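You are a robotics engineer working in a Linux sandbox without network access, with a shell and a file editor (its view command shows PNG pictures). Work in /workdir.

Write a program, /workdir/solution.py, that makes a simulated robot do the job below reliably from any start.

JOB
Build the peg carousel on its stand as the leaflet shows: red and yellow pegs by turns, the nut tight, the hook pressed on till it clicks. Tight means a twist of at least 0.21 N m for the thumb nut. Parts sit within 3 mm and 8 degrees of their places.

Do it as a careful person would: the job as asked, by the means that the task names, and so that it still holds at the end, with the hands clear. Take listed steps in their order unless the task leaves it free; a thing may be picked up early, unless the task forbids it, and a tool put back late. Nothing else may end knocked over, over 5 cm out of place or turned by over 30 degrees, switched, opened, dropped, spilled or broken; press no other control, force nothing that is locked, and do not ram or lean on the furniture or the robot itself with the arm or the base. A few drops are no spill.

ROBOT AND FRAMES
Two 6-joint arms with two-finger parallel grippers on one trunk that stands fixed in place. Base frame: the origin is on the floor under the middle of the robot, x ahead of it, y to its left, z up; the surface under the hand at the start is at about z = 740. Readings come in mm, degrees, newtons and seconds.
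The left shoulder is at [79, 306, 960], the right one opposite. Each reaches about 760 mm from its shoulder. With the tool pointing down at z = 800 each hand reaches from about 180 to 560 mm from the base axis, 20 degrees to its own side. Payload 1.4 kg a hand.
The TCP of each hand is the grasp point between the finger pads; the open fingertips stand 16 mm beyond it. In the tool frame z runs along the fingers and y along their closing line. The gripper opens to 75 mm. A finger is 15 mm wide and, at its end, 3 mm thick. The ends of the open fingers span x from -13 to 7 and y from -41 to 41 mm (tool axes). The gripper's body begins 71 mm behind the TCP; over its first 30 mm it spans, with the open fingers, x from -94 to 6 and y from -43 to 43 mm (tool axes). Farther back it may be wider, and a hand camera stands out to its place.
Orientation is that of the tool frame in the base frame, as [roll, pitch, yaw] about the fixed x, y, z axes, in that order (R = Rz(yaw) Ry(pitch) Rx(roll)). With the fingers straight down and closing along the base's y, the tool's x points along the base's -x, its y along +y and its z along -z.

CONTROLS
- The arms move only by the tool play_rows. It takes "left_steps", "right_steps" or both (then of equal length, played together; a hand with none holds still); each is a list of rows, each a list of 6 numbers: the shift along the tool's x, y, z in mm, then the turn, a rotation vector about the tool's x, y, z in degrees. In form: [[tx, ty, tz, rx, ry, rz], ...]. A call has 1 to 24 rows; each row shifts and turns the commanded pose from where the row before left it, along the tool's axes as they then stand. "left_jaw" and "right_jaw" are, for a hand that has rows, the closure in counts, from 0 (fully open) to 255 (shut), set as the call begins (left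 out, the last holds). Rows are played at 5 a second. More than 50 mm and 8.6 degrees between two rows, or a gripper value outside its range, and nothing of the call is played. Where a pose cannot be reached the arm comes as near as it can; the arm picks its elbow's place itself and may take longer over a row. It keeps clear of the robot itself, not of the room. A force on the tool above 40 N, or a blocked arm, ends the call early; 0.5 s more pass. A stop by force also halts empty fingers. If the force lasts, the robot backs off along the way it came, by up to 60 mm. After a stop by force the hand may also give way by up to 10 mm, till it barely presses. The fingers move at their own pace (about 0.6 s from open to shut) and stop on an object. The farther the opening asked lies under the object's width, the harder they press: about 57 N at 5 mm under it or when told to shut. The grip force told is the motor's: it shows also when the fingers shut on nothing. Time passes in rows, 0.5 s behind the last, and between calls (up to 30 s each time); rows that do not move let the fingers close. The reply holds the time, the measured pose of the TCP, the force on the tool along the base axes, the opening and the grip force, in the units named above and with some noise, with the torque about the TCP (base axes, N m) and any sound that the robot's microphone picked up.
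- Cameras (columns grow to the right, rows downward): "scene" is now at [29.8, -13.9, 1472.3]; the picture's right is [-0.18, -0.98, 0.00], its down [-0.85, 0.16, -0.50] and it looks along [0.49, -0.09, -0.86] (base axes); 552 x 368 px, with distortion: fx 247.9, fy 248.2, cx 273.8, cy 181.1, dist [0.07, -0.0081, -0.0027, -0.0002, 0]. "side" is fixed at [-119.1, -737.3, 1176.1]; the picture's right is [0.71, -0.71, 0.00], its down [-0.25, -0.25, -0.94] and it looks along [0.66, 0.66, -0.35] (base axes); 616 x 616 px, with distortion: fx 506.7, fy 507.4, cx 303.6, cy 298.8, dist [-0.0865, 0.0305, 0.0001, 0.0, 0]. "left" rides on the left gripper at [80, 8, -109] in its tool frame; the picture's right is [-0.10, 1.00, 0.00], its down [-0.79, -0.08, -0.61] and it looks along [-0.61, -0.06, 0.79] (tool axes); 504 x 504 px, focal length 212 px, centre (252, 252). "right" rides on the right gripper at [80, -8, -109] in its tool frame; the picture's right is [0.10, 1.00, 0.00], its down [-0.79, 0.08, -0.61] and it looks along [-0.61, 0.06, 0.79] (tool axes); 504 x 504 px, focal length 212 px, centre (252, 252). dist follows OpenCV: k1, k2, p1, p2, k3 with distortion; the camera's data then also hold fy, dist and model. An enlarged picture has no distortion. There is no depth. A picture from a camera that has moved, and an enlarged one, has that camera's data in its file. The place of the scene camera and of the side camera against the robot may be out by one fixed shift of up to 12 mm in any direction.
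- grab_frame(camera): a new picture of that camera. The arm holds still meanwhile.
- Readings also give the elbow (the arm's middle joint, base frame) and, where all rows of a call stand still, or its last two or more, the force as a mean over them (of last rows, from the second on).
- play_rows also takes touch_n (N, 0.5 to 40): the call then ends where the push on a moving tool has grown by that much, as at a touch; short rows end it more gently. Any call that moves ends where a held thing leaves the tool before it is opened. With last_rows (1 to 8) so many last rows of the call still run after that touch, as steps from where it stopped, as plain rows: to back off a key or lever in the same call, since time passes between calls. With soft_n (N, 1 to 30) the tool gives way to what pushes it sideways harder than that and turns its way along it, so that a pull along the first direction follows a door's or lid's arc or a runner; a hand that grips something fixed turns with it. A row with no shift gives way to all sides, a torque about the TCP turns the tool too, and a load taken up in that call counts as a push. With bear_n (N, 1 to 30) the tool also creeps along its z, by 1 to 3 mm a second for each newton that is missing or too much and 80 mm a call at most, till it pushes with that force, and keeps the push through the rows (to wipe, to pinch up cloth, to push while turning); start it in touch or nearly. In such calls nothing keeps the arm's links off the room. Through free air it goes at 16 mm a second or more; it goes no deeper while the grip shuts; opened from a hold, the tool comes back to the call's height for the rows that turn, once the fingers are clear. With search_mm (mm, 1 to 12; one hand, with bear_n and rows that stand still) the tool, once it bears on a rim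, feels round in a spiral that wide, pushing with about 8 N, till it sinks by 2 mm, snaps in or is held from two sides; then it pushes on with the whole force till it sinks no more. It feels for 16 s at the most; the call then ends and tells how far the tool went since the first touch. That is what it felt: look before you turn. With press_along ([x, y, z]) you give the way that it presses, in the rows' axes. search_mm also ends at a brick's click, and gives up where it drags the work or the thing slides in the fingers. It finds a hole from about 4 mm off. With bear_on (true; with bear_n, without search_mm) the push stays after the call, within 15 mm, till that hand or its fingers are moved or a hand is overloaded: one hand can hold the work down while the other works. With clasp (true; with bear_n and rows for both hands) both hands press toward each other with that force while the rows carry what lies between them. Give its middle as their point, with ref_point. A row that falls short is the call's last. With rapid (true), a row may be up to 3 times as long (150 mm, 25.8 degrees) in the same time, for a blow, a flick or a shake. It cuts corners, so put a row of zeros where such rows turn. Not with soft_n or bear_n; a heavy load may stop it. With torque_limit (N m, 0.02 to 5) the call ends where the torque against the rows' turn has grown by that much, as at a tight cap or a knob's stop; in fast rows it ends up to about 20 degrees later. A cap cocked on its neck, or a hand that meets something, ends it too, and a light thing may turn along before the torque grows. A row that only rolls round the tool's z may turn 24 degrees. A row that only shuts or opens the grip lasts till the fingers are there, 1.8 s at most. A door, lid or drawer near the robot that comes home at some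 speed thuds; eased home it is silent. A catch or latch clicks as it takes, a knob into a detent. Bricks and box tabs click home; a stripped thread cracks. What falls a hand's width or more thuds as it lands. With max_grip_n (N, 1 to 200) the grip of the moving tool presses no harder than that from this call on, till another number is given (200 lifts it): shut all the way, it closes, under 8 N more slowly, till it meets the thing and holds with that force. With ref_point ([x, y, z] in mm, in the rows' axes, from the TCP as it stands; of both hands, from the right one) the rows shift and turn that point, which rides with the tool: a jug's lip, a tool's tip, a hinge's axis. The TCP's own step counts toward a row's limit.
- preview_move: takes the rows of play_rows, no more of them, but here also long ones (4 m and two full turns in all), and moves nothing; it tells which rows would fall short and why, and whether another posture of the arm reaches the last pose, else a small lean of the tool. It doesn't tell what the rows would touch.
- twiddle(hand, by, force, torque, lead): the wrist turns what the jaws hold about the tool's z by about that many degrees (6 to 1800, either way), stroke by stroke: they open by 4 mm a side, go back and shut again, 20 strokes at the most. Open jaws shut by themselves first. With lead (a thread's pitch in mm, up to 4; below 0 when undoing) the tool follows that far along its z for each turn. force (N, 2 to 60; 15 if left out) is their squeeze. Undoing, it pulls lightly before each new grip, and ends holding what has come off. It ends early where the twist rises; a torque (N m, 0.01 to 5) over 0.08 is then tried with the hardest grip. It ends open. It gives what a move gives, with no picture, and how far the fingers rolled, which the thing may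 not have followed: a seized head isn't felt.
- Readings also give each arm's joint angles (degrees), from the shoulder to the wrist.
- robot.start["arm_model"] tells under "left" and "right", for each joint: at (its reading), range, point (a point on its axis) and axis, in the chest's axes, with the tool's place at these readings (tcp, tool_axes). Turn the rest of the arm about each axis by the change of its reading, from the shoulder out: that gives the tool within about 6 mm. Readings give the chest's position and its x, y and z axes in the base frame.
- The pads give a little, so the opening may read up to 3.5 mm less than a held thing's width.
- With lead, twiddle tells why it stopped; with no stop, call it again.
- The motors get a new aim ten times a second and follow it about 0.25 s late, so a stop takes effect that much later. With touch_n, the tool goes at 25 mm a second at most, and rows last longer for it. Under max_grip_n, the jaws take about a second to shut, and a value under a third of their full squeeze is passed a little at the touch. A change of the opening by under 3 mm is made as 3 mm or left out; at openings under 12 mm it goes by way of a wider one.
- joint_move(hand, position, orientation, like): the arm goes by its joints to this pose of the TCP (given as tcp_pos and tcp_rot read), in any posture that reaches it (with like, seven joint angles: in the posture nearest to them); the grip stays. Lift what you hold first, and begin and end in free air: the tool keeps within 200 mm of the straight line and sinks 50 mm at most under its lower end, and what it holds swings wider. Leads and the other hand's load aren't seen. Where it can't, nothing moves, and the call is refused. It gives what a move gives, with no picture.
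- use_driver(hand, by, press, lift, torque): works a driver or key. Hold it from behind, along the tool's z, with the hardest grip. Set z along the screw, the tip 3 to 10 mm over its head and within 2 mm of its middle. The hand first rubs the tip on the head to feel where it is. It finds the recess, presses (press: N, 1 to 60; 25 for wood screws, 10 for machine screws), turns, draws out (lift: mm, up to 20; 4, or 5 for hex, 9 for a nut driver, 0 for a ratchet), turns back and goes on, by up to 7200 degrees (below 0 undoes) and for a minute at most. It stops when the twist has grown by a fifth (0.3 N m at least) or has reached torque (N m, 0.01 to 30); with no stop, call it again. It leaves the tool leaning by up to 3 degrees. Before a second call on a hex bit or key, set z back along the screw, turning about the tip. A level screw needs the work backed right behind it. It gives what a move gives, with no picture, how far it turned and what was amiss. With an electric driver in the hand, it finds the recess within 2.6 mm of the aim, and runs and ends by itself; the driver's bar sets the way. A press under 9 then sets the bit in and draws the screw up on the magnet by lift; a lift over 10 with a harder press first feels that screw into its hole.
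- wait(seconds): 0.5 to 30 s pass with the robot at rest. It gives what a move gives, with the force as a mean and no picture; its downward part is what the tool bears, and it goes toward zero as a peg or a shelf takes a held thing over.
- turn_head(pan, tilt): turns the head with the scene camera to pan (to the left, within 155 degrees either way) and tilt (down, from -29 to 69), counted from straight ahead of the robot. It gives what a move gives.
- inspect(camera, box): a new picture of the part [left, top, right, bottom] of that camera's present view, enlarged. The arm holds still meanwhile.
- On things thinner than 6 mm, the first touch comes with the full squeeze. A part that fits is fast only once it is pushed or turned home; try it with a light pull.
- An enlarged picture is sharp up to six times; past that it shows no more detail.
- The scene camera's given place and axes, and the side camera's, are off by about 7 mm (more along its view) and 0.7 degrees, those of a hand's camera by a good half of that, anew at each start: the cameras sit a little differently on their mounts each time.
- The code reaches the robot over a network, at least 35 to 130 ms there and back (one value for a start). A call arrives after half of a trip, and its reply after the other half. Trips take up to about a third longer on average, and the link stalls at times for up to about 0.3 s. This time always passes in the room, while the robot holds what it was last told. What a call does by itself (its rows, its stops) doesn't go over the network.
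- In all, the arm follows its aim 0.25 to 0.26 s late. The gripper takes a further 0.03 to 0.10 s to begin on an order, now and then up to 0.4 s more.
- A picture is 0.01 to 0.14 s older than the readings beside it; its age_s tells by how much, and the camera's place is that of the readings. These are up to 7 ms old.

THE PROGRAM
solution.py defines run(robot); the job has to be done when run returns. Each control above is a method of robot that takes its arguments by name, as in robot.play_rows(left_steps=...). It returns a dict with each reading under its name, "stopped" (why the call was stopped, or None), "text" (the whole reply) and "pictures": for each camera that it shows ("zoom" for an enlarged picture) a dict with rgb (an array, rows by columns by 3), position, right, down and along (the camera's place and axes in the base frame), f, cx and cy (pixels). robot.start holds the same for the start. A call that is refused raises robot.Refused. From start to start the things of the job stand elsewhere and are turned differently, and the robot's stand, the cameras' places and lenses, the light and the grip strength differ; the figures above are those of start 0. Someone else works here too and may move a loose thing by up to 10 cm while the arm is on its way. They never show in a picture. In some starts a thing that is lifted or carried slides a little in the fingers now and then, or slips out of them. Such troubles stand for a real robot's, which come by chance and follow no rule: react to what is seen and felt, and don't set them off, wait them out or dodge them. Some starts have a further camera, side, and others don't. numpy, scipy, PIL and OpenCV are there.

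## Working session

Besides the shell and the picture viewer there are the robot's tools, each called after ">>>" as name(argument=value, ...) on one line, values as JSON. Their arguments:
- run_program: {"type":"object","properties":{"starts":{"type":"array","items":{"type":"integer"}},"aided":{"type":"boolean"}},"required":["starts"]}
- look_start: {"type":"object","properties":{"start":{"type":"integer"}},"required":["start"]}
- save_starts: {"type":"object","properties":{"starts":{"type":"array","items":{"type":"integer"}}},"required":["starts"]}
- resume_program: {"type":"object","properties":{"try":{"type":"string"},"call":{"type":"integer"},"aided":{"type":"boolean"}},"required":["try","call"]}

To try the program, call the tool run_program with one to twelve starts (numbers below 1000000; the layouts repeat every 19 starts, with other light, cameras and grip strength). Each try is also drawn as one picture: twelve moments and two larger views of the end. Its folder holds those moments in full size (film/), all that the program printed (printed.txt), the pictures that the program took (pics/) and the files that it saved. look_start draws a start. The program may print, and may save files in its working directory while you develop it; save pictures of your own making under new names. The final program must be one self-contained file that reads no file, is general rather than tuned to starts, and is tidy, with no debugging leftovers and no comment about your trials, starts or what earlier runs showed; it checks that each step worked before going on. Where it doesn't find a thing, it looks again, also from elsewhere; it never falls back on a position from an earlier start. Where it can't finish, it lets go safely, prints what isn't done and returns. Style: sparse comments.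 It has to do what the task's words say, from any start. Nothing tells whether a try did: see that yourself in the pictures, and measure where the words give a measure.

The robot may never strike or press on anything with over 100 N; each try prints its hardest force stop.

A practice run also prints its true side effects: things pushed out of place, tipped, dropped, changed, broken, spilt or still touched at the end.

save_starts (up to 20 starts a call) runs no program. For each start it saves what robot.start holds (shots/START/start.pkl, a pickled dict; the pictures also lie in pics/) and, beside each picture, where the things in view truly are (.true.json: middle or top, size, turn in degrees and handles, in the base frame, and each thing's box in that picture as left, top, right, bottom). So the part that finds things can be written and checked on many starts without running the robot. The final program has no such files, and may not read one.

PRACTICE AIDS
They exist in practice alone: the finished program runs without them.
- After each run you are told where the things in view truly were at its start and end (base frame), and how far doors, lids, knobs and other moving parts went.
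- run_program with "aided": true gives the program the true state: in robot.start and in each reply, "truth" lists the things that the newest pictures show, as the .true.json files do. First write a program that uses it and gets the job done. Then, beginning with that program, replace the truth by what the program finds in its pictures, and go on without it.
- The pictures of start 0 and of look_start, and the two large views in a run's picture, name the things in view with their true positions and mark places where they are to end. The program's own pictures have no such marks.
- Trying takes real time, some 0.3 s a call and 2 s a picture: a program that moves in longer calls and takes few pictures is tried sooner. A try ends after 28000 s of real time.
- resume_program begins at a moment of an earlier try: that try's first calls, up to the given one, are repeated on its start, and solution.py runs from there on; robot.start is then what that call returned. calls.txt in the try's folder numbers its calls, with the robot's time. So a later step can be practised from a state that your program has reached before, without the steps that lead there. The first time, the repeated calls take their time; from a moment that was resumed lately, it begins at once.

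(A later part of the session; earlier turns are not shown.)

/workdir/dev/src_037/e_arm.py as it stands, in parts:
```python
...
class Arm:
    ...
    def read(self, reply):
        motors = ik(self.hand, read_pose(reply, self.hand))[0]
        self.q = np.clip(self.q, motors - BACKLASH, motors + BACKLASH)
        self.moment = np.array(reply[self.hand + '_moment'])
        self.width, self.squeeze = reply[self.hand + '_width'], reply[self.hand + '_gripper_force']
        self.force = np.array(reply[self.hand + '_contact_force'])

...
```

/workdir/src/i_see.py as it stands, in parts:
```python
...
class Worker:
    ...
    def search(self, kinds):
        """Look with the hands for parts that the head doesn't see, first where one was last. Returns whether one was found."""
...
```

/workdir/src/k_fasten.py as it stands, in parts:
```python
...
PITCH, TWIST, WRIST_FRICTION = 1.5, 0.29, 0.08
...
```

```bash
cd /workdir && cat src/k_fasten.py && cat dev/nut1.py
```

```text
# ---------------------------------------------------------------- fitting parts

# The point of a part that goes in first, how far it goes in, and how well it has to be aimed.
MATE = {'arm': (0, 0, -10.4), 'red': (0, 0, -50), 'yellow': (0, 0, -50), 'cover': (0, 0, 0), 'nut': (0, 0, 0), 'hook': (0, 0, 0)}
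ENTRY = {'arm': 10.4, 'red': 50.2, 'yellow': 50.2, **{kind: STUD_TOP - z for kind, z in STACK.items()}}
SLACK = {'arm': 0.35, 'red': 0.7, 'yellow': 0.7, 'cover': 0.45, 'nut': 0.45, 'hook': 0.4}
# A part feels for its hole on a line through it: how far out, how high over the rim, and the push outward and up.
SWEEP = np.array([(-2, 2.5, 0, 0), (-2, 1.2, 0, 0), (-2, 0, 0, 0), (-2, -0.8, 0, -1.5), (-2, -0.8, 0.5, -3), (-1.2, -0.8, 1.2, -3.5),
                  (-0.4, -0.8, 1.2, -3.5), (0.4, -0.8, 1.2, -3.5), (1.2, -0.8, 1.2, -3.5), (2, -0.8, 1.2, -3.5)])
DIP = np.array([(0, high, 0, 0) for high in np.linspace(2.5, -7.5, 7)])
# How high over its place a part stays till it is screwed or pressed home.
PROUD = {'nut': 8.7, 'hook': 3.0}
PITCH, TWIST, WRIST_FRICTION = 1.5, 0.29, 0.08


def nut_grip(tilt):
    """A grip high on the nut: fingertips that rub on the cover would feel like a tight nut."""
    R = rot(EY, tilt) @ DOWN
    return pose(R, [0, 0, 4.2 + 6 * abs(R[2, 0])] - R @ [1, 0, TIP])


def angles(first, last):
    return np.linspace(first, last, int(abs(last - first) / 8) + 2)[1:]


class Fitter(Handler):
    """Fits parts to the carousel, screws the nut down and presses the hook home."""

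    def seat(self, place, seat):
        """Where a pose on the ideal carousel lies on the real one. A seat with no place is one in the rack."""
        base = self.socket(place)
        return (base.T @ inv(PLACES['arm'][base.place][0]) if base else self.world.hub if place else STILL) @ seat

    def sight(self, eyes, place, seat):
        """Look at the part in the last of some hands and at its place. Returns the tool's pose for the part to sit there."""
        arm = eyes[-1]
        part = arm.held
        mouth = apply(self.seat(place, seat), MATE[part.kind]) + EZ * ENTRY[part.kind]
        views = self.anchored(eyes, place, np.r_[apply(arm.load(), part.shape.corners), round_about(mouth, 12)], [(part.shape, arm.load())])
        if not self.see_held(arm, views):
            raise Trouble(f'a {part.kind} is not seen in the fingers')
        return self.seat(place, seat) @ arm.grip

    def hover(self, arm, place, seat):
        """Bring the held part over its place, and the other hand to watch. Returns the hands that see it."""
        part, other, T = arm.held, self.other(arm), self.seat(place, seat)
        self.park(other)
        q, margin = arm.joints(shifted(np.array([T] * 3), np.c_[HOVER[part.kind] + np.array([20, 10, 0])] * EZ) @ arm.grip)
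        self.travel(arm, q[np.r_[margin[:2] > 1, True].argmax()])
        self.see_held(arm)
        q, margin = arm.joints(shifted(T, EZ * HOVER[part.kind]) @ arm.grip)
        if margin > 0 and self.room(arm, q[None])[0] > 2:
            arm.line(arm.tool(q))
        self.look(arm)
        mouth = apply(T, MATE[part.kind]) + EZ * ENTRY[part.kind]
        points = np.r_[apply(arm.load(), SKINS[part.shape][::30]), round_about(mouth + 8 * EZ, 5)]
        watched = self.watch(other, points, self.world.bodies(), mouth - (arm.tool() @ arm.mount)[:3, 3])
        return [other, arm][not watched:]

    def lower(self, eyes, place, seat, target, drop):
        """Try the held part in its place, and lower it to the end if it goes in. Returns whether it did, and its height."""
        arm = eyes[-1]
        kind = arm.held.kind

        def off(T):
            return offset_from(arm.tool(), T, apply(inv(arm.grip), MATE[kind]))[:3]

        point, steps, axes = apply(inv(arm.grip), MATE[kind]), DIP if kind in PEGS else SWEEP, np.array([arm.outward(target), EZ])
        path = shifted(np.array([target] * len(steps)), steps[:, :2] @ axes + ENTRY[kind] * EZ)
        arm.line(path[0], step=4)
        left = arm.settle(path[0], point, near=(0.9, SLACK[kind], 1.2), lean=0.8)
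        e0 = offset_from(arm.tool(), path[0], point)  #DBG
        if left > 6:
            note('held back', e0)  #DBG
            return False, off(target)[2]
        arm.follow([q + arm.lead(q, point, push @ axes) for q, push in zip(arm.joints(path[1:])[0], steps[1:, 2:])], free=False)
        e1 = offset_from(arm.tool(), target, point)  #DBG
        target = self.sight(eyes, place, seat)
        note('enter', place, 'left %.1f' % left, 'q2 %.0f' % arm.q[2], axes[0][:2], e0[:3], e1[:3], offset_from(arm.tool(), target, apply(inv(arm.grip), MATE[kind])), arm.force)  #DBG
        if off(target)[2] > ENTRY[kind] - 2.5 or np.hypot(*off(target)[:2]) > 6:
            return False, off(target)[2]
        arm.line(shifted(target, EZ * (drop if kind in PEGS else -2.0)), step=3, free=False)
        if abs(off(target)[2] - drop) > 2.5:
            target = self.sight(eyes, place, seat)
        note('down', offset_from(arm.tool(), target, apply(inv(arm.grip), MATE[kind])), arm.force)  #DBG
        return off(target)[2] < PROUD.get(kind, drop) + 4.5 and np.hypot(*off(target)[:2]) < 6, off(target)[2]

    def fit(self, arm, place, seat, drop):
        """Put the held part in its place, let go and see that it sits. Returns False if its grip won't do for that."""
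        part, planned = arm.held, self.seat(place, seat) @ arm.grip
        with self.trying(arm, planned):
            eyes = self.hover(arm, place, seat)
            for attempt in range(7):
                target = self.sight(eyes, place, seat)
                low = shifted(target, EZ * drop)[None]
                cramped = gripper_room(low, arm.width, self.world.fitting_cloud(part))[0] < 0
                if cramped or arm.joints(low)[1] < 0 or gap(planned, target)[1] > 25:
                    note('poor grip', gap(planned, target), gripper_room(low, arm.width, self.world.cloud()), arm.joints(low)[1])  #DBG
                    self.planner.failed[arm.hand].append(target)
                    arm.line(shifted(arm.tool(), EZ * 12))
                    return False
                search = SLACK[part.kind] * min(attempt // 2, 2) * (rot(EZ, 137.5 * attempt) @ EX)
                entered, high = self.lower(eyes, place, seat, shifted(target, search), drop)
                if entered or self.caught(part.kind, arm.load()):
                    break
                arm.line(shifted(arm.tool(), EZ * (ENTRY[part.kind] + 5 - min(high, ENTRY[part.kind]))), step=2)
            else:
                raise Trouble(f'a {part.kind} does not go in')
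            if part.kind == 'hook':
                part.fast = self.press_home(arm)
            self.release(arm, shifted(self.seat(place, seat), EZ * high * (part.kind == 'nut')), place)
            if not self.sits(part, eyes):
                raise Trouble(f'a {part.kind} does not sit')
        return True

    def bear(self, arm, point, forces):
        """Bear down with a point of the tool, with each of some forces in turn."""
        lead = arm.lead(arm.q, point, -EZ)
        arm.play([arm.q + lead * f + np.where(lead > 0, arm.lag[1], arm.lag[0]) * np.minimum(np.abs(lead) * f, 1) for f in forces])

    def press_home(self, arm):
        """Press the held hook down. Returns whether it clicked."""
        point = inv(arm.grip)[:3, 3]
        T0 = arm.tool()  #DBG
        with contextlib.suppress(Trouble):
            for force in range(6, 34, 3):
                self.bear(arm, point, [force - 2, force - 1, force])
                note('press', force, offset_from(arm.tool(), T0, point), arm.force, arm.moment)  #DBG
                if self.rig.clicks:
                    break
            self.bear(arm, point, [force * 0.6, force * 0.3, 0])
        return self.rig.clicks > 0

    def best_stroke(self):
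        """The hand and grip that turn the nut farthest in one go, with the first and the last angle."""
        yaws, cloud, best = np.arange(-360.0, 360, 5), self.world.cloud(), (-NEVER, None)
        for arm in self.arms.values():
            for tilt in np.arange(-45, 46, 5):
                T = pose(rot(EZ, yaws), apply(self.world.hub, EZ * STACK['nut'])) @ nut_grip(tilt)
                q, margin = arm.joints(T)
                fine = (margin > 5) & (arm.joints(shifted(T, 40 * EZ))[1] > 0) & (self.world.wrist_room(arm.hand, q) > 15)
                if fine.any():
                    fine[fine] = gripper_room(shifted(T[fine], 6 * EZ), 46, cloud) > 3
                for first, last in np.flatnonzero(np.diff(np.r_[0, fine, 0])).reshape(-1, 2):
                    failures = sum(unlike(T[first:last], X).min() < 0.5 for X in self.planner.failed[arm.hand])
                    worth = min(yaws[last - 1] - yaws[first], 190) - abs(tilt) - 2 * max(50 - q[last - 1, 2], 0) - 40 * failures
                    if last - first > 6:
                        best = max(best, (worth, (arm, nut_grip(tilt), yaws[last - 1], yaws[first])), key=lambda b: b[0])
        if best[1] is None:
            raise Trouble('no hand can turn the nut')
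        return best[1]

    def see_nut(self, arm, nut):
        """Find how high the nut is on the stud. Returns whether it was seen."""
        self.look(arm)
        seen = self.refit(nut, [self.zoom(arm, round_about(nut.centre, 20))], spread([1, 1, 3], 1))
        nut.T = pose(None, nut.T[:3, 3])
        return seen

    def grip_nut(self, arm, T, force, sink):
        """Shut the fingers on the nut, anew if that draws the hand too far up or down. Returns whether it worked."""
        aim = T
        for _ in range(7):
            if not any(arm.settle(aim, near=(1.0, 1.0, 0.7), lean=1.0) < most for most in (1.5, 2.5, 3.5)):
                break
            e0 = offset_from(arm.tool(), T, ORIGIN)  #DBG
            arm.play([arm.q + arm.lag.mean(0)])
            e1 = offset_from(arm.tool(), T, ORIGIN)  #DBG
            arm.jaw(0, force)
            off = offset_from(arm.tool(), T, ORIGIN)[:3]
            note('regrip', e0[:3], e1[:3], off, arm.width, arm.squeeze)  #DBG
            if -sink < off[2] < 2.2 and arm.width > 25:
                return True
            arm.jaw(46)
            aim = shifted(aim, 0.6 * offset_from(shifted(T, off), aim, ORIGIN)[:3] * [1, 1, 0])
        return False

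    def tighten(self, nut):
        """Run the nut down with a light grip, then twist it tight in small steps."""
        arm, grip, first, last = self.best_stroke()
        note('stroke', arm.hand, to_vec(grip), first, last)  #DBG

        def at(yaws, sink=0.0):
            return shifted(pose(rot(EZ, yaws), nut.T[:3, 3]) @ grip, np.multiply.outer(-np.asarray(sink), EZ))

        self.park(self.other(arm))
        with self.trying(arm, at(first)):
            arm.jaw(46)
            self.travel(arm, arm.joints(at(first, -30))[0])
            self.see_nut(arm, nut)
            arm.line(at(first), step=5)
            force, before, unseen, stiff = 40, np.inf, 0, False
            for _ in range(60):
                unseen = 0 if self.see_nut(arm, nut) else unseen + 1
                left = nut.T[2, 3] - STACK['nut']
                firm, before = stiff or left < 1.0 or (left < 1.8 and before - left < 0.15), left
                note('gap %.2f' % left, firm)  #DBG
                if unseen > 2 or not self.grip_nut(arm, at(first), force if firm else 10, 1.3 + max(left - 1.5, 0)):
                    raise Trouble('the fingers do not get round the nut')
                if firm:
                    twist, end = self.twist(arm, at, first, last)
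                    force = min(force + 10, 80) if twist > 0.12 else force
                else:
                    twist, (stiff, end) = 0, self.spin(arm, at, first, max(last, first - (left - 0.4) / PITCH * 360))
                arm.jaw(46)
                if twist >= TWIST:
                    arm.line(shifted(arm.tool(), 30 * EZ), step=6)
                    for part in self.world.parts:
                        part.fast |= bool(part.place)
                    return
                nut.T = shifted(nut.T, -EZ * min((first - end) / 360 * PITCH, max(left, 0)))
                arm.follow(arm.joints(at(angles(end, first), -1.0))[0])
            raise Trouble('the nut does not get tight')

    def spin(self, arm, at, first, last):
        """Turn the lightly gripped nut in one go. Returns whether it was too stiff for that, and the angle reached."""
        yaws = angles(first, last)
        path = arm.joints(at(yaws, (first - yaws) / 360 * PITCH))[0]
        try:
            arm.follow([q + arm.lead(q, ORIGIN, -2.0 * EZ) for q in path], free=False)
        except Trouble:
            return True, yaws[np.abs(path - arm.q).sum(1).argmin()]
        note('turned', first - last, offset_from(arm.tool(), at(last), ORIGIN), arm.force, arm.moment, arm.width)  #DBG
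        return False, last

    def twist(self, arm, at, yaw, last):
        """Turn the gripped nut step by step. Returns the twist that it stood, beyond the wrist's friction, and the angle."""
        felt, most = [0.0, 0.0], 0.0
        while yaw > last + 3 and most < TWIST and most - max(felt[-4:]) < 0.08:
            yaw = max(yaw - (10 if max(felt[-2:]) < 0.1 and len(felt) > 4 else 3.5), last)
            try:
                arm.follow([arm.joints(at(yaw))[0]], free=False)
            except Trouble:
                return max(most, 0.15), yaw
            felt.append(arm.moment[2] - WRIST_FRICTION)
            most = max(most, np.mean(felt[-3:]))
            note('twist', yaw, '%.2f' % felt[-1], offset_from(arm.tool(), at(yaw), ORIGIN), arm.width)  #DBG
        return most, yaw


def truth(rig, tag):
    t = rig.reply.get('truth')
    if not t:
        return
    t = t['things'] if isinstance(t, dict) else t
    g = lambda n: [x for x in t if x['name'] == n]
    note('TRUE', tag, 'nut', [(x['centre'][2], x['yaw']) for x in g('thumb nut')], 'cover', [x['yaw'] for x in g('hub cover')],
         'arms', sorted(x['yaw'] for x in g('carousel arm')))


_see, _follow = Fitter.see_nut, Arm.follow


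def see2(self, arm, nut):
    r = _see(self, arm, nut)
    truth(self.rig, '')
    return r


Fitter.see_nut = see2
_twist = Fitter.twist


def twist2(self, arm, *a):
    def follow2(arm_, *b, **k):
        _follow(arm_, *b, **k)
        if arm.moment[2] > 0.17:
            m = arm.moment
            self.rig.picture(arm.hand)
            truth(self.rig, 'twist')
            arm.moment = m
    Arm.follow = follow2
    try:
        return _twist(self, arm, *a)
    finally:
        Arm.follow = _follow


Fitter.twist = twist2


def run(robot):
    global LIMIT, TWIST
    LIMIT = 99999
    try:
        w = load_state(Builder, robot, STATE)
        nut = next(p for p in w.world.parts if p.kind == 'nut')
        w.tighten(nut)
        w.survey()
        save_state(w)
        for TWIST in (0.29, 0.45, 0.6, 0.8, 1.1):
            note('=== TWIST', TWIST)
            w.tighten(nut)
        w.survey()
    except Exception:
        note(traceback.format_exc())
```

```bash
cd /workdir && grep -nE "=== TWIST" runs/038_start84/out.txt | cut -c1-100; python3 - <<'E'
import re
L=open('/workdir/runs/038_start84/out.txt').read().split('\n')
line=''
n=0
for l in L:
    m=re.match(r'(\d+) (\d+)s (.*)',l)
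    if not m: continue
    t=m.group(3)
    if t.startswith('=== TWIST'):
        print(line); line=''; print(t)
        if '0.8' in t: break
    elif t.startswith('gap'):
        if line: print(line)
        line=t+' | '
    elif t.startswith('twist'):
        p=t.split(); line+=' %s:%s'%(p[1].split('.')[0],p[2])
    elif t.startswith('TRUE'):
        mm=re.search(r'nut \[\((\S+), (\S+)\)\] cover \[(\S+)\]',t)
        if mm and 'twist' in t: line+='(%s,%s)'%(mm.group(2)[:-2],mm.group(3)[:-2])
        elif mm: line+=' => z%s y%s c%s'%(mm.group(1)[:-2],mm.group(2)[:-2],mm.group(3)[:-2])
print(line)
E
```

```text
131:761 1219s === TWIST 0.29 
153:787 1254s === TWIST 0.45 
203:851 1298s === TWIST 0.6 
276:936 1354s === TWIST 0.8 
 => z852 y-82 c107 => z852 y-82 c107
gap 9.04 False  |  => z851 y55 c106
gap 7.87 False  |  => z851 y-168 c106
gap 6.59 False  |  => z850 y-31 c106
gap 5.34 False  |  => z849 y105 c106
gap 4.41 False  |  => z848 y-118 c106
gap 3.37 False  |  => z847 y16 c106
gap 2.22 False  |  => z846 y153 c106
gap 1.45 False  |  => z845 y-73 c106
gap 0.19 True  |  131:0.01 128:0.02 124:-0.05 114:0.00 104:0.03 94:0.00 84:0.01 74:0.03 64:0.01 54:-0.02 44:-0.01 34:-0.03 24:0.04 14:0.02 4:0.00 -5:0.05 -15:0.00 -25:0.01 -35:0.00 -45:0.04 -55:0.00 -65:0.01 -75:-0.02 -85:-0.02 -90:-0.03 => z844 y63 c106
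gap -0.70 True  |  131:0.02 128:-0.01 124:-0.03 114:-0.01 104:-0.01 94:0.01 84:0.00 74:0.00 64:0.01 54:-0.04 44:0.02 34:0.06 24:0.02 14:-0.05 4:0.05(-76,78) -5:0.18(-80,78) -9:0.18(-83,78) -12:0.19(-87,78) -16:0.21(-90,78) -19:0.22(-93,78) -23:0.24(-97,78) -26:0.26(-100,77) -30:0.30(-103,77) -33:0.33
=== TWIST 0.29 
 => z843 y-103 c77 => z843 y-103 c77
gap -0.65 True  | (-103,77) 131:0.14(-103,77) 128:0.14 124:0.09(-103,77) 121:0.15(-103,77) 117:0.32(-105,77) 114:0.41
=== TWIST 0.45 
 => z843 y-105 c77 => z843 y-105 c77
gap -0.48 True  | (-106,77) 131:0.28(-106,77) 128:0.24(-106,77) 124:0.17(-106,77) 121:0.12(-106,77) 117:0.27(-106,77) 114:0.32(-108,77) 110:0.44(-110,77) 107:0.51(-110,76) 103:0.40(-110,76) 100:0.32(-110,76) 96:0.35(-110,76) 93:0.24(-110,76) 89:0.17 => z843 y-110 c76
gap -0.64 True  | (-111,76) 131:0.30(-113,76) 128:0.57(-113,76) 124:0.42(-113,76) 121:0.38
=== TWIST 0.6 
 => z843 y-113 c76 => z843 y-113 c76
gap -0.47 True  | (-113,76) 131:0.28(-113,76) 128:0.41(-114,76) 124:0.31(-114,76) 121:0.26(-114,76) 117:0.17(-114,76) 114:0.12(-114,76) 110:0.14(-114,76) 107:0.40(-114,75) 103:0.43(-114,75) 100:0.29(-114,75) 96:0.35(-115,75) 93:0.28(-115,75) 89:0.28(-115,75) 86:0.15(-115,75) 82:0.15 => z843 y-115 c75
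gap -0.62 True  | (-115,75) 131:0.38(-117,75) 128:0.55(-117,75) 124:0.53(-118,75) 121:0.43(-118,75) 117:0.40(-118,75) 114:0.26(-118,75) 110:0.14(-118,75) 107:0.19 => z843 y-118 c75
gap -0.72 True  | (-118,75) 131:0.47(-120,74) 128:0.67(-122,74) 124:0.68
=== TWIST 0.8 
```

```bash
cd /workdir && cat dev/a1.py && export OMP_NUM_THREADS=1 && python3 dev/a1.py 034 84 95 88 | cut -c1-200 | tail -n 40; wc -l src/*.py
```

```text
exec(open('/workdir/dev/lib.py').read())
import re
for s in sys.argv[2:]:
    d=rundir(s,int(sys.argv[1])); print('==',s)
    for line in open(d+'/out.txt'):
        if ' survey ' not in line: continue
        v,b=getview(d,int(re.search(r'\[v(\d+)\]',line).group(1)))
        hub=b[1][1]
        arms=[(sh,T) for sh,T in b if sh is SHAPES['arm'] and T[2,3]>55]
        if len(arms)<6: continue
        out={};pg={}
        for sh,T in arms:
            a=SPOKES[np.argmin([abs(wrap(np.degrees(np.arctan2(T[1,3],T[0,3]))-k)) for k in SPOKES])]
            oth=[x for x in b if x[1] is not T]
            X,H,sup=fit_body([v],sh,T,[(T,np.linalg.inv(doubt_of([.5,.6,.2],[.3,.2,2.5],T)))],[6,4,2.5],oth)
            out[a]=(apply(X,[93.7,0,8])@rot(EZ,a)@EY,sup[0])
        for sh,T in b:
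            if sh in (SHAPES['red'],SHAPES['yellow']) and T[2,3]>65:
                a=SPOKES[np.argmin([abs(wrap(np.degrees(np.arctan2(T[1,3],T[0,3]))-k)) for k in SPOKES])]
                X,H,sup=fit_body([v],sh,T,[(T,np.linalg.inv(doubt_of([2,2,.2],[1,1,3],T)))],[6,4,2.5],[x for x in b if x[1] is not T])
                pg[a]=X[:3,3]@rot(EZ,a)@EY
        print(line.split()[1].rjust(6),'hub %5.1f'%(np.radians(to_vec(hub)[5])*123),' '.join('%5.1f'%out[a][0] for a in SPOKES),'| sup %.2f |'%min(o[1] for o in out.values()),' '.join('%5.1f'%pg[a] if a in pg else '     ' for a in SPOKES))
== 84
  791s hub  -1.0  -2.3  -1.8  -1.3  -1.5  -0.0   0.4 | sup 0.90 |                                    
 1283s hub  -2.7  -4.7  -6.2  -6.4  -3.9  -2.0  -3.2 | sup 0.66 |                                    
 1852s hub  -1.9  -2.8  -5.9  -5.7  -3.1  -2.0  -3.4 | sup 0.77 |  -2.7  -6.2  -6.4  -3.5  -2.2  -3.5
== 95
  999s hub   0.2   0.3   0.5   0.6   0.9   1.0   0.1 | sup 0.91 |                                    
 1502s hub  -3.2  -6.1  -3.1  -3.2  -3.4  -2.2  -5.6 | sup 0.88 |                                    
 2001s hub  -3.2  -6.5  -3.5  -3.3  -3.5  -2.1  -5.9 | sup 0.82 |        -2.9  -3.7  -4.6  -2.7  -6.4
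 2001s hub  -3.2  -6.5  -3.5  -3.3  -3.6  -2.1  -5.9 | sup 0.82 |        -3.0  -3.7  -4.6  -2.7  -6.4
 2176s hub  -1.4  -4.1  -1.8  -1.5  -1.4   0.0  -4.0 | sup 0.69 |        -1.7  -1.8  -2.4  -0.9  -4.6
 2277s hub  -3.0  -5.8  -3.7  -3.7  -3.4  -2.0  -5.9 | sup 0.82 |        -3.9  -4.1  -3.8  -2.4  -6.7
 2944s hub   1.9   4.8   0.7   2.1   2.5   4.2   0.5 | sup 0.19 |   2.4   1.3   2.1   1.8   3.5   0.0
== 88
  702s hub   0.4   0.1  -0.8  -0.6   1.0  -0.0   1.1 | sup 0.88 |                                    
  747s hub   0.1   0.1  -0.9  -0.6   1.0  -0.0   1.1 | sup 0.88 |                                    
  786s hub   0.1   0.1  -0.9  -0.6   1.0  -0.0   1.1 | sup 0.88 |                                    
  827s hub   0.1   0.1  -0.8  -0.6   1.0  -0.0   1.1 | sup 0.88 |                                    
 1467s hub  -2.7  -5.0  -4.0  -2.3  -1.4  -3.9  -4.2 | sup 0.88 |                                    
 1949s hub  -2.7  -4.3  -3.9  -2.2  -1.2  -3.4  -4.3 | sup 0.89 |  -3.5  -3.8  -1.4  -0.9  -4.5  -4.5
   175 src/a_math.py
   127 src/b_solid.py
    89 src/c_model.py
   300 src/d_vision.py
   203 src/e_arm.py
   340 src/f_find.py
   148 src/g_room.py
   130 src/h_plan.py
   426 src/h_route.py
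   514 src/i_see.py
   324 src/j_skill.py
   240 src/k_fasten.py
   203 src/l_job.py
    11 src/m_run.py
  3230 total
```

```bash
cd /workdir && cat src/l_job.py src/m_run.py
```

```text
# ---------------------------------------------------------------- the job

class Builder(Fitter):
    """Decides what to do next, till the carousel stands."""

    def open_places(self, kinds):
        filled = [p.place for p in self.world.parts]
        return [place for kind in kinds for place in PLACES[kind] if place not in filled]

    def seats(self, part):
        """The open seats for a part. The far arms go in first, as the near ones would be in the hand's way."""
        places = self.open_places([part.kind])
        if part.kind == 'arm':
            places = [p for p in places if abs(wrap(p[1])) == min(abs(wrap(a)) for _, a in places)]
        return [(place, T) for place in places for T in PLACES[part.kind][place]]

    def plan(self, part, aside=False, holder=None):
        goals = np.array([self.seat(*seat) for seat in self.seats(part)])
        t = time.process_time()  #DBG
        leg = Route(self.planner, part, goals, holder).first_leg(aside)
        note('plan', part.kind, 'held' if holder else part.centre.round(), 'aside' * aside, leg.hand, leg.action, '%.1f' % leg.cost, 'cpu %.1f' % (time.process_time() - t))  #DBG
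        return leg

    def lay(self, arm, target):
        """Put the held part on the mat or hang it in the rack. Returns whether it was let go."""
        if arm.held.kind in PEGS and hanging(target):
            drop = target[2, 3] - RACK_TOP
            return self.fit(arm, None, shifted(target, -drop * EZ), drop)
        return self.put_down(arm, target)

    def move(self, part, leg, aside=False):
        """Take a part up and bring it to its place, or to a spot from where it gets there more easily."""
        if not self.pick(part, leg):
            return
        arm, self.world.slack = self.arms[leg.hand], min(part.moves // 4, 2)
        for _ in range(7):
            leg = self.plan(part, aside, arm)
            if leg.cost == NEVER or leg.action == 'take':
                break
            if leg.action == 'pass':
                arm = self.hand_over(arm, leg)
            elif self.lay(arm, leg.target) if leg.action == 'stop' else self.fit(arm, *self.seats(part)[leg.target], leg.detail):
                return
        raise Trouble(f'no way on with a {part.kind}')

    def perched(self, part):
        """Whether a part may fall: a peg that hangs by a corner of its head on the rack, or what teeters on the mat's rim."""
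        x, y, z = part.centre
        if part.kind in PEGS and 29 < z < 46 and by_rack(part.centre, 27 if z > 34.5 else 21.5):
            return min(abs(x - slot) for slot in RACK_X) > 8
        inside = min(x - MAT_X[0], MAT_X[1] - x, MAT_Y[1] - abs(y))
        return part.kind != 'cover' and inside < 4 and 7 < z < 20 and apply(part.T, part.shape.corners)[:, 2].min() > TABLE_Z + 2

    def shut_in(self, part):
        """Whether the growing carousel would make a part hard to get at."""
        if np.hypot(*part.centre[:2]) > 260:
            return False
        cloud = self.world.cloud(part)
        now, later = (self.planner.takes(part, near).min() for near in (cloud, np.r_[cloud, CAROUSELS[part.kind]]))
        return later > (now + 0.5 if part.kind == 'arm' else max(now + 1.0, 3.2))

    def make_room(self):
        """Move a part that is badly off where it is. Returns whether there was one."""
        loose = sorted((p for p in self.world.loose() if p.moves < 3), key=lambda p: p.centre[0])
        for part in loose:
            part.shaky |= self.perched(part)
        shaky = [p for p in loose if p.shaky]
        for parts, slack in ((shaky, 0), (shaky, 1), (shaky, 2), (filter(self.shut_in, loose), 0)):
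            self.world.slack = slack
            for part in parts:
                leg = self.plan(part, part.kind != 'arm')
                if leg.cost < NEVER:
                    self.rescues += 1
                    self.move(part, leg, part.kind != 'arm')
                    return True
        return False

    def free(self, part):
        """Help a part that can't be taken: put a neighbour aside or slide it. Returns whether anything was tried."""
        near = [p for p in self.world.loose() if p is not part and np.linalg.norm(p.centre - part.centre) < 170]
        near.sort(key=lambda p: np.linalg.norm(p.centre - part.centre))
        for n, other in enumerate(near[:4]):
            if self.planner.takes(part, self.world.cloud(part, *near[:n + 1])).min() < NEVER:
                leg = self.plan(other, aside=True)
                if leg.cost < NEVER:
                    self.move(other, leg, aside=True)
                    return True
        way = plan_slide(self.planner, part)
        if way:
            self.slide(part, *way)
        return bool(way)

    def step(self):
        """The kinds of part whose turn it is, or None."""
        slack = [p.kind for p in self.world.parts if p.place and p.kind in ('nut', 'hook') and not p.fast]
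        return next((step for step in STEPS if self.open_places(step) or step[0] in slack), None)

    def advance(self, step):
        """Do the next thing for a step."""
        if not self.open_places(step):
            part = next(p for p in self.world.parts if p.kind in step and p.place)
            if part.kind == 'nut':
                return self.tighten(part)
            part.place = None
        if step == STEPS[0] and self.rescues < 14 and self.make_room():
            return
        due = [p for p in self.world.loose() if p.kind in step and self.open_places([p.kind])]
        if not due:
            missing = [kind for kind in step if self.open_places([kind])]
            if not self.search(missing):
                raise Trouble(f'a {missing[0]} part is not found')
            return
        for slack in range(min(min(p.moves for p in due) // 4, 2), 4):
            self.world.slack = slack
            if self.move_easiest(due) or any(self.free(part) for part in due):
                return
        self.world.slack = 0
        for part in due:
            arm = self.peek(part.centre)
            if arm:
                self.examine(arm, part)
        raise Trouble(f'a {due[0].kind} is out of reach')

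    def move_easiest(self, parts):
        """Move one of some parts toward its place. Returns whether there was a way."""
        best = (Leg(), None)
        for part in sorted(parts, key=lambda p: self.planner.takes(p, self.world.cloud(p)).min()):
            best = min(best, (self.plan(part), part), key=lambda b: b[0].cost)
            if best[0].cost < 3.5:
                break
        if best[1]:
            self.move(best[1], best[0])
        return bool(best[1])

    def clear(self):
        """Get the hands free and away from the work."""
        for arm in self.arms.values():
            if arm.held and arm.width < 3:
                arm.held = None
            if arm.held and self.caught(arm.held.kind, arm.load()):
                arm.held.fast = arm.held.kind == 'hook'
                self.release(arm, arm.load(), (arm.held.kind, 0))
            if self.room(arm, arm.q[None])[0] < 10:
                if arm.squeeze > 2 and not arm.held:
                    arm.jaw(min(arm.width + 12, 75))
                for path in self.escapes(arm, arm.q)[:1]:
                    with contextlib.suppress(Trouble):
                        arm.follow(path[1:])
        for arm in self.arms.values():
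            if arm.held:
                leg = self.plan(arm.held, True, arm)
                if not self.lay(arm, leg.target if leg.action == 'stop' else self.planner.lowest(arm)):
                    raise Trouble('a part could not be put down')

    def undone(self):
        if self.world is None:
            return ['nothing is built']
        missing = [f'{len(self.open_places([kind]))} x {kind} not in place' for kind in SHAPES if self.open_places([kind])]
        return missing + [f'{p.kind} not fast' for p in self.world.parts if p.kind in ('nut', 'hook') and p.place and not p.fast]

    def build(self):
        """Work till a look at the whole shows the job done."""
        troubles, troubled, checked = 0, False, STEPS[0]
        for _ in range(200):
            save_state(self)  #DBG
            self.world.slack = 0
            try:
                step = self.step()
                if troubled or (step != checked and step in (STEPS[1], PEGS, None)):
                    self.clear()
                    self.survey()
                    troubled, checked = False, self.step()
                elif step:
                    self.advance(step)
                    self.streak = 0
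                else:
                    return
            except self.mishaps as trouble:  #DBG
                note('TROUBLE', trouble, '' if isinstance(trouble, Trouble) else traceback.format_exc())  #DBG
#FIN            except self.mishaps:
                troubled, troubles, self.streak = True, troubles + 1, self.streak + 1
                if troubles > 40 or self.streak > 14:
                    raise
        raise Trouble('the work does not come to an end')

    def leave(self):
        """Put down what is held and take the hands away, as far as that goes."""
        for _ in range(3 * bool(self.world)):
            with contextlib.suppress(*self.mishaps):
                self.clear()
        for arm in self.arms.values():
            with contextlib.suppress(*self.mishaps):
                if arm.held:
                    self.set_down(arm)
                if self.world:
                    self.park(arm)

    def set_down(self, arm):
        """Lower the held part onto whatever is under it and let go."""
        arm.line(shifted(arm.tool(), -EZ * apply(arm.load(), arm.held.shape.corners)[:, 2].min()), step=4, free=False, touch_n=8)
        self.release(arm, arm.load())


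def run(robot):
    builder = Builder(robot)
    try:
        builder.begin()
        builder.build()
    except builder.mishaps as trouble:
        print('Giving up:', trouble)
        builder.leave()
    print('Not done: ' + ', '.join(builder.undone()) if builder.undone() else 'The carousel is built.')
```

```bash
cd /workdir && cat src/e_arm.py && sed -n 1,60p src/h_plan.py && tail -n 30 runs/037_start96/printed.txt | cut -c1-200; ls runs/037_start96
```

```text
# ---------------------------------------------------------------- one arm: calibration and motion

DEAD_BAND = np.array([0.38, 0.85, 0.5, 0.45, 0.46, 0.42])
BACKLASH = np.array([0.16, 0.03, 0.03, 0.02, 0.04, 0.02])
STIFFNESS = np.array([1.4, 1.4, 1.4, 0.175, 0.175, 0.175])  # N m to a degree
AIM_SPARE = np.array([1.0, 1.0, 4.0, 0.6, 0.6, 0.6])
LEAST_STEP = np.array([0.02, 0.04, 0.04, 0.05, 0.05, 0.1])
LOCAL_ERROR = np.array([1.0, 1.0, 1.0, 0.3, 0.3, 0.3])


class Calibration:
    """A Kalman filter on the joints' zeros, a shift of the base and an error that is local to a posture."""

    def __init__(self, hand):
        self.hand, self.last = hand, None
        self.x = np.zeros(15)
        self.P = np.diag(np.r_[1.0, 1.2, 1.2, 2.2, 2.0, 2.2, 12, 12, 9, LOCAL_ERROR] ** 2)
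        # The readings are best in the middle of the work space, so the shift goes with the zeros.
        middle = np.array([0, 25, 85, 65, 0, 0.0])
        link = np.eye(15)
        link[6:9, :6] = -self.jacobian(middle, np.eye(4))[:3, :6]
        self.P = link @ self.P @ link.T

    def tool(self, q, kit, x=None):
        x = self.x if x is None else x
        T = fk(self.hand, q + x[:6])
        T = pose(from_vec(x[9:])[:3, :3] @ T[..., :3, :3], T[..., :3, 3] + x[6:9] + x[9:12])
        return inv(kit) @ T

    def joints(self, T, kit):
        T, x = kit @ T, self.x
        return ik(self.hand, pose(from_vec(x[9:])[:3, :3].T @ T[..., :3, :3], T[..., :3, 3] - x[6:9] - x[9:12]), x[:6])

    def jacobian(self, q, kit):
        T = self.tool(q, kit)
        return np.array([offset_from(self.tool(q, kit, self.x + d), T, np.zeros(3)) for d in np.eye(15) * 0.01]).T * 100

    def expect(self, q, kit, drift=0.2):
        """The covariance of the tool's pose at a posture."""
        if self.last is not None:
            keep = np.r_[np.ones(9), np.full(6, np.exp(-np.abs(q - self.last) @ [8, 8, 6, 4, 3, 2] / 250))]
            self.x = self.x * keep
            self.P = self.P * np.outer(keep, keep) + np.diag((1 - keep ** 2) * np.r_[np.zeros(9), LOCAL_ERROR ** 2])
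        self.P = self.P + np.diag(np.r_[np.zeros(9), drift * LOCAL_ERROR] ** 2)
        self.last = q
        J = self.jacobian(q, kit)
        return J @ self.P @ J.T

    def learn(self, q, kit, T, info):
        """Take in a tool pose that was fitted with the expected covariance as its prior."""
        J = self.jacobian(q, kit)
        S = J @ self.P @ J.T
        gain = self.P @ J.T @ np.linalg.inv(S)
        for _ in range(2):
            self.x = self.x + gain @ offset_from(T, self.tool(q, kit), np.zeros(3))
        self.P = self.P - gain @ (S - np.linalg.inv(info)) @ gain.T


class Arm:
    """Poses are true ones in the kit frame; q and aim are as the robot reads and commands them."""

    def __init__(self, rig, hand):
        self.rig, self.hand, self.cal, self.q = rig, hand, Calibration(hand), np.zeros(6)
        self.read(rig.reply)
        self.aim = read_pose(rig.reply, hand)
        picture = rig.reply['pictures'][hand]
        self.mount = inv(self.aim) @ camera_pose(picture)
        self.lens = picture['f'], np.array([picture['cx'], picture['cy']]), len(picture['rgb'])
        self.lag = np.array([-DEAD_BAND, DEAD_BAND])
        self.held, self.grip, self.grade, self.gains = None, None, None, np.ones(3)

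    def read(self, reply):
        motors = ik(self.hand, read_pose(reply, self.hand))[0]
        self.q = np.clip(self.q, motors - BACKLASH, motors + BACKLASH)
        self.moment = np.array(reply[self.hand + '_moment'])
        self.width, self.squeeze = reply[self.hand + '_width'], reply[self.hand + '_gripper_force']
        self.force = np.array(reply[self.hand + '_contact_force'])

    def tool(self, q=None):
        return self.cal.tool(self.q if q is None else q, self.rig.kit)

    def joints(self, T):
        return self.cal.joints(T, self.rig.kit)

    def load(self):
        """The pose of the held part."""
        return self.tool() @ inv(self.grip)

    def play(self, aims, **options):
        """Play joint aims as rows. Only a touch that was asked for may end them early."""
        rows = []
        for T in fk(self.hand, np.clip(aims, LOW - AIM_SPARE, HIGH + AIM_SPARE)):
            v = to_vec(inv(self.aim) @ T)
            count = int(max(np.linalg.norm(v[:3]) / 48, np.linalg.norm(v[3:]) / 8.3)) + 1
            for X in blend(self.aim, T, np.arange(1, count + 1) / count):
                v = to_vec(inv(self.aim) @ X)
                rows.append([round(float(a), 1) for a in v[:3]] + [round(float(a), 2) for a in v[3:]])
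                self.aim = self.aim @ from_vec(rows[-1])
        for first in range(0, len(rows), 24):
            reply = self.rig.call('play_rows', **{self.hand + '_steps': rows[first:first + 24]}, **options)
            if reply['stopped'] or 'out of reach' in reply['text']:
                self.rig.relax()
                if 'touch_n' in options:
                    return
                raise Trouble(f"the {self.hand} hand stopped short: {reply['stopped'] or 'out of reach'}")

    def rates(self, q, point):
        """How a point of the tool shifts and turns for a degree of each joint."""
        return np.array([offset_from(self.tool(q + d), self.tool(q), point) for d in np.eye(6) * 0.01]).T * 100

    def lead(self, q, point, force):
        """How far the joints' aims must lead for a point of the tool to push with a force."""
        return force @ np.degrees(self.rates(q, point)[:3]) / 1000 / STIFFNESS

    def outward(self, T):
        """The level way from the shoulder to a pose."""
        return unit((T[:3, 3] - apply(inv(self.rig.kit), ARM_BASE[self.hand])) * [1, 1, 0])

    def follow(self, path, trust=1.0, free=True, **options):
        """Go along joint positions, with each joint's aim ahead by its friction."""
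        start, ahead = self.q, ik(self.hand, self.aim)[0] - self.q
        at, aims = start.copy(), []
        way = np.zeros(6)
        moving = np.abs(np.array(path) - start).max(0) > LEAST_STEP
        for q in path:
            step = moving & (np.abs(q - at) > LEAST_STEP)
            way, at = np.where(step, np.sign(q - at), way), np.where(step, q, at)
            lag = np.where(way > 0, self.lag[1], self.lag[0])
            taut = ahead / lag > 0.6
            aims.append(np.where(way == 0, start + 0.6 * ahead,
                                 q + np.where(taut & (np.abs(q - start) < 0.5), ahead, trust * lag)))
        self.play(aims, **options)
        seen = ik(self.hand, self.aim)[0] - self.q
        if free and (np.abs(seen) > DEAD_BAND + 2.5).any():
            self.rig.relax()
        elif free:
            for side, sign in enumerate((-1, 1)):
                moved = (way == sign) & ((self.q - start) * sign > 0.15)
                new = sign * np.clip(sign * seen, 0.4 * DEAD_BAND, 1.6 * DEAD_BAND)
                self.lag[side] += np.where(moved, 0.3 * (new - self.lag[side]), 0)

    def line(self, T, step=6.0, **options):
        """Go straight to a pose."""
        now = self.tool()
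        far, turn = gap(now, T)
        count = int(max(far / step, turn / step * 2)) + 1
        self.follow(self.joints(blend(now, T, np.arange(1, count + 1) / count))[0], **options)

    def settle(self, T, point=(0, 0, 0), near=(0.5, 0.5, 0.7), lean=0.8, tries=10):
        """Bring a point of the tool to where it is at pose T. Returns the error left, in tolerances (outward, across, up)."""
        out = self.outward(T)
        scale = block_diag(np.array([out, np.cross(EZ, out), EZ]) / np.c_[list(near)], np.eye(3) / lean)
        for n in range(tries + 1):
            error = scale @ offset_from(T, self.tool(), point)
            if np.abs(error).max() < 1 or n == tries:
                return np.abs(error).max()
            if n == 6 and np.abs(error).max() > 3:
                self.rig.relax()
            J = scale @ self.rates(self.q, point)
            turn = np.linalg.solve(J.T @ J + np.eye(6) * 0.5, J.T @ error)
            self.follow([self.q + turn * min(1, 3 / np.abs(turn).max())], trust=0.8)

    def jaw(self, opening, force=200):
        """Set the fingers. As they let go the aim goes slack, so that friction keeps the arm where it is."""
        counts = int(np.clip(round(255 * (1 - opening / 75)), 0, 255))
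        aim = self.q + self.lag.mean(0) if opening and self.squeeze > 2 else ik(self.hand, self.aim)[0]
        self.play([aim], max_grip_n=force, **{self.hand + '_jaw': counts})
        for _ in range(3):
            if abs(self.width - opening) > 3 and self.squeeze < min(0.5 * force, 4):
                self.rig.call('wait', seconds=0.5)


class Rig:
    """The robot, with its latest readings."""

    def __init__(self, robot):
        self.robot, self.reply, self.kit, self.clicks = robot, robot.start, np.eye(4), 0
        self.arms = {hand: Arm(self, hand) for hand in HANDS}

    def call(self, name, **arguments):
        self.reply = getattr(self.robot, name)(**arguments)
        self.clicks += any(line.startswith('heard') and ('snap' in line or 'click' in line)
                           for line in self.reply['text'].splitlines())
        if 'left_tcp_pos' in self.reply:
            for arm in self.arms.values():
                arm.read(self.reply)
        return self.reply

    def relax(self):
        """Command the arms to where they are, so that their aims are known again."""
        note('relax')  #DBG
        for hand, arm in self.arms.items():
            arm.aim = fk(hand, np.clip(arm.q, LOW, HIGH))
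            with contextlib.suppress(self.robot.Refused):
                self.call('joint_move', hand=hand, position=arm.aim[:3, 3].tolist(), like=joints_told(hand, arm.q),
                          orientation=Rotation.from_matrix(arm.aim[:3, :3]).as_euler('xyz', degrees=True).tolist())

    def picture(self, camera, box=None):
        if box is None:
            return self.call('grab_frame', camera=camera)['pictures'][camera]
        return self.call('inspect', camera=camera, box=[int(v) for v in box])['pictures']['zoom']


# ---------------------------------------------------------------- grasps and places

LOOK_BACK, NEVER = 55.0, np.inf
DOWN = np.diag([-1.0, 1, -1])
# A sure grasp will do to fit a part, an interim one only to move it, and in a rough one the part turns as the fingers close.
SURE, INTERIM, ROUGH = range(3)
PAD = np.stack(np.meshgrid(np.linspace(-1, 1, 9), np.linspace(-1, 1, 9)), -1).reshape(-1, 2)


def grip_patches(kind):
    """Where a part can be pinched: middle, closing axis, width, long axis, half sizes, a good pad area, cost, grade."""
    around = rot(EZ, np.arange(0.0, 180, 15)) @ EX
    if kind == 'arm':
        return ([((x, 0, 5.8), axis, width, EX, (18, 5.2), 170, abs(x - 36) / 100, grade)
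                 for x in (8, 16, 24, 36, 48, 62) for axis, width, grade in ((EY, 12, SURE), (EZ, 11.6, INTERIM))]
                + [((94.5, 0, 4), EY, 21.6, EX, (13, 3.6), 110, 0.7, INTERIM), ((0, 0, -5.5), EY, 7.8, EX, (7, 4), 70, 1.0, INTERIM)]
                + [((0, 0, z), EX, 15.4, EY, (3.5, 9.8 + z), 42, 1.2, INTERIM) for z in (-5.5, -7.2)]
                + [((94.5, y, 4), EZ, 8, EX, (13, 2.4), 55, 0.9, INTERIM) for y in (-8.4, 8.4)]
                + [((x, 0, 5.8), rot(EX, a) @ EY, 16.2, EX, (18, 1.5), 40, 1.0, ROUGH)
                   for x in (14, 36, 60) for a in (18, 28, 38, 52, 62, 72, -18, -28, -38, -52, -62, -72)])
    if kind == 'cover':
        return [((0, 0, 9.3), axis, 30, EZ, (6, 3), 55, 0, SURE) for axis in around]
    if kind == 'nut':
        return ([((0, 0, 5.4), axis, 29, EZ, (5.3, 3), 50, 0, SURE) for axis in around]
                + [((0, 0, 5.4), EZ, 10.7, EX, (10, 10), 100, 0.5, INTERIM)])
    if kind == 'hook':
        spokes = rot(EX, np.array([-12.5, 12.5, 37.5, 62.5, 87.5, 112.5, 137.5, 162.5, 187.5])) @ EY
        return ([((0, 0, 9), axis, 20, EZ, (8.5, 3), 70, 0, SURE) for axis in around]
                + [((0, 0, 74), EX, 7.3, EY, (8, 3), 80, 0.3, SURE), ((0, 5, 34), EX, 7.3, EZ, (9, 4), 80, 0.6, SURE)]
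                + [(55.1 * EZ + 19.4 * s, s, 7.6, np.cross(EX, s), (4, 2), 30, 0.9, INTERIM) for s in spokes]
                + [(55.1 * EZ, s, 46, np.cross(EX, s), (4, 2), 30, 0.8, INTERIM) for s in spokes[:2]])
    return [((0, 0, 7), EX, 17, EZ, (6, 9), 100, 0, SURE), ((0, 0, 7), EY, 21, EZ, (6, 7), 100, 0, SURE),
            ((0, 0, -16), EY, 10, EZ, (12, 8), 120, 0.4, INTERIM), ((0, 0, -36), EY, 10, EZ, (10, 6), 100, 0.5, INTERIM),
            ((0, 0, -16), EX, 17, EZ, (12, 5), 100, 0.5, INTERIM), ((0, 0, -32), EX, 16, EZ, (8, 5), 90, 0.7, INTERIM)]


def backed(T, distance):
    return shifted(T, -np.asarray(distance, float)[..., None] * T[..., :3, 2])


def unlike(poses, T):
    """How far each of some tool poses is from another; 1 is clearly another grasp."""
    turn = (3 - np.einsum('nij,ij->n', poses[:, :3, :3], T[:3, :3])) / 0.3
    return np.sqrt(np.maximum(turn, 0) + (np.linalg.norm(poses[:, :3, 3] - T[:3, 3], axis=1) / 18) ** 2)


class Grasps:
    """Tool poses in a part's frame, each with the part's width there, a cost for a poor hold and a grade."""

    def __init__(self, T, width, cost, grade):
        self.T, self.width, self.cost, self.grade = T, width, cost, grade

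    @classmethod
    def of(cls, kind):
        rows = []
        for middle, axis, width, long, half, good, cost, grade in grip_patches(kind):
            patch = middle + (PAD * half) @ [long, np.cross(axis, long)]
            for y in (axis, -axis):
The carousel is built.
calls.txt
film
film.png
pics
printed.txt
solution.py
```

```bash
cd /workdir && grep regrip runs/038_start84/out.txt | head -n 30 | cut -c1-150; export OMP_NUM_THREADS=1; python3 dev/a1.py 038 84; diff <(sed -n '/def tighten/,/def spin/p' dev/src_037/k_fasten.py) <(sed -n '/def tighten/,/def spin/p' src/k_fasten.py)
```

```text
537 932s regrip [-0.73 -0.51  0.18] [-2.53 -1.42 -1.4 ] [ 0.12 -0.1   1.38] 28.3 5.7 
563 966s regrip [-0.32 -0.03  0.25] [-0.3  -0.05  0.25] [-0.73 -0.21 -2.27] 27.9 13.3 
576 988s regrip [-0.05  0.01  0.35] [0.08 0.1  1.06] [1.11 0.66 1.45] 28.3 7.7 
595 1016s regrip [ 0.33  0.09 -0.39] [-0.76 -0.26 -2.29] [ 0.3   0.55 -2.64] 27.7 11.1 
616 1046s regrip [0.67 0.46 0.72] [0.58 0.41 1.09] [0.91 0.74 0.42] 28.1 13.6 
629 1068s regrip [-0.47 -0.21  0.23] [-0.64 -0.29  0.  ] [ 0.03  0.07 -1.02] 27.7 12.0 
648 1096s regrip [-0.69  0.29 -0.64] [-2.05 -0.24 -1.77] [ 0.08  1.02 -1.35] 28.1 13.1 
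662 1120s regrip [0.57 0.12 0.14] [-0.27 -0.06 -0.29] [1.28 0.7  1.71] 27.7 12.1 
677 1144s regrip [-0.98 -0.18 -0.2 ] [-1.52 -0.45 -0.15] [0.95 1.31 0.62] 27.7 36.2 
715 1185s regrip [0.08 0.01 0.2 ] [ 0.31  0.11 -1.25] [ 1.01  0.74 -0.98] 27.6 35.3 
774 1245s regrip [-0.2  -0.25 -0.26] [-0.73 -0.51  0.2 ] [-0.15 -0.42  1.36] 27.9 36.0 
800 1265s regrip [-0.31 -0.3   0.  ] [-0.15 -0.22 -0.72] [-0.51 -0.4  -1.01] 27.9 36.0 
841 1290s regrip [0.27 0.04 0.59] [ 0.08 -0.13  0.68] [1.29 0.19 2.1 ] 27.7 51.9 
861 1307s regrip [ 0.48 -0.07 -0.39] [ 0.57 -0.03 -0.39] [ 0.23 -0.24  0.7 ] 27.6 36.7 
903 1332s regrip [-0.02  0.48 -0.27] [-0.2   0.25  0.88] [1.13 0.92 1.54] 27.4 52.1 
928 1348s regrip [-0.17  0.78 -0.17] [0.04 0.88 0.32] [-0.45  0.56  0.23] 27.2 52.0 
951 1367s regrip [0.12 0.65 0.22] [0.02 0.74 0.34] [-1.18 -0.12 -0.08] 27.2 35.9 
981 1386s regrip [ 0.73 -0.21 -0.18] [-0.27 -0.71 -0.7 ] [ 0.74 -0.09 -1.31] 27.2 51.8 
988 1393s regrip [0.64 0.31 0.15] [-0.71 -0.36 -2.44] [ 0.87  0.43 -1.46] 27.4 52.3 
993 1398s regrip [ 1.45  0.77 -0.28] [ 0.14  0.28 -1.36] [ 0.15  0.24 -1.38] 27.2 51.8 
1000 1404s regrip [ 0.82  0.67 -0.04] [-0.35  0.28 -2.29] [ 0.25  0.63 -2.19] 27.4 52.3 
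1006 1410s regrip [ 0.54  0.9  -0.53] [ 0.22  0.84 -1.61] [ 0.83  1.16 -2.9 ] 28.7 52.5 
1017 1420s regrip [-0.29  0.69 -0.66] [-0.66  0.51 -0.6 ] [ 0.12  0.91 -0.31] 27.0 52.0 
1051 1442s regrip [-0.43  0.02  0.2 ] [-1.04 -0.16 -0.53] [-0.12  0.8  -0.57] 27.2 52.0 
1076 1456s regrip [-0.45  0.07 -0.54] [-1.2  -0.3  -2.22] [ 0.02  0.47 -2.15] 27.4 52.2 
1082 1463s regrip [-0.22 -0.17 -0.12] [-0.94 -0.52 -1.45] [-0.42  0.12 -1.52] 27.2 51.7 
1086 1467s regrip [-0.83  0.26 -0.58] [-0.71  0.31 -0.58] [-0.36  0.75 -0.78] 27.2 52.1 
1113 1483s regrip [ 0.07 -0.49 -0.46] [-0.5  -0.75 -0.63] [ 0.46 -0.27 -0.33] 27.4 52.3 
1148 1506s regrip [ 0.45  0.26 -0.58] [-0.21 -0.08 -1.42] [1.16 0.46 0.49] 27.4 52.5 
1180 1526s regrip [0.59 0.21 0.26] [-0.59 -0.16 -1.33] [-0.07  0.09 -1.73] 27.6 51.9 
== 84
 1219s hub  -2.7  -3.4  -3.6  -3.9  -2.0  -1.6  -1.3 | sup 0.88 |                                    
20c20,21
<                 if unseen > 2 or not any(arm.settle(at(first), near=(1.0, 1.0, 0.7), lean=1.0) < most for most in (1.5, 2.5, 3.5)):
---
>                 note('gap %.2f' % left, firm)  #DBG
>                 if unseen > 2 or not self.grip_nut(arm, at(first), force if firm else 10, 1.3 + max(left - 1.5, 0)):
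22,24d22
<                 e0 = offset_from(arm.tool(), at(first), ORIGIN)  #DBG
<                 arm.jaw(0, force if firm else 10)
<                 note('regrip', 'gap %.2f' % left, firm, e0, offset_from(arm.tool(), at(first), ORIGIN), arm.width, arm.squeeze)  #DBG
```

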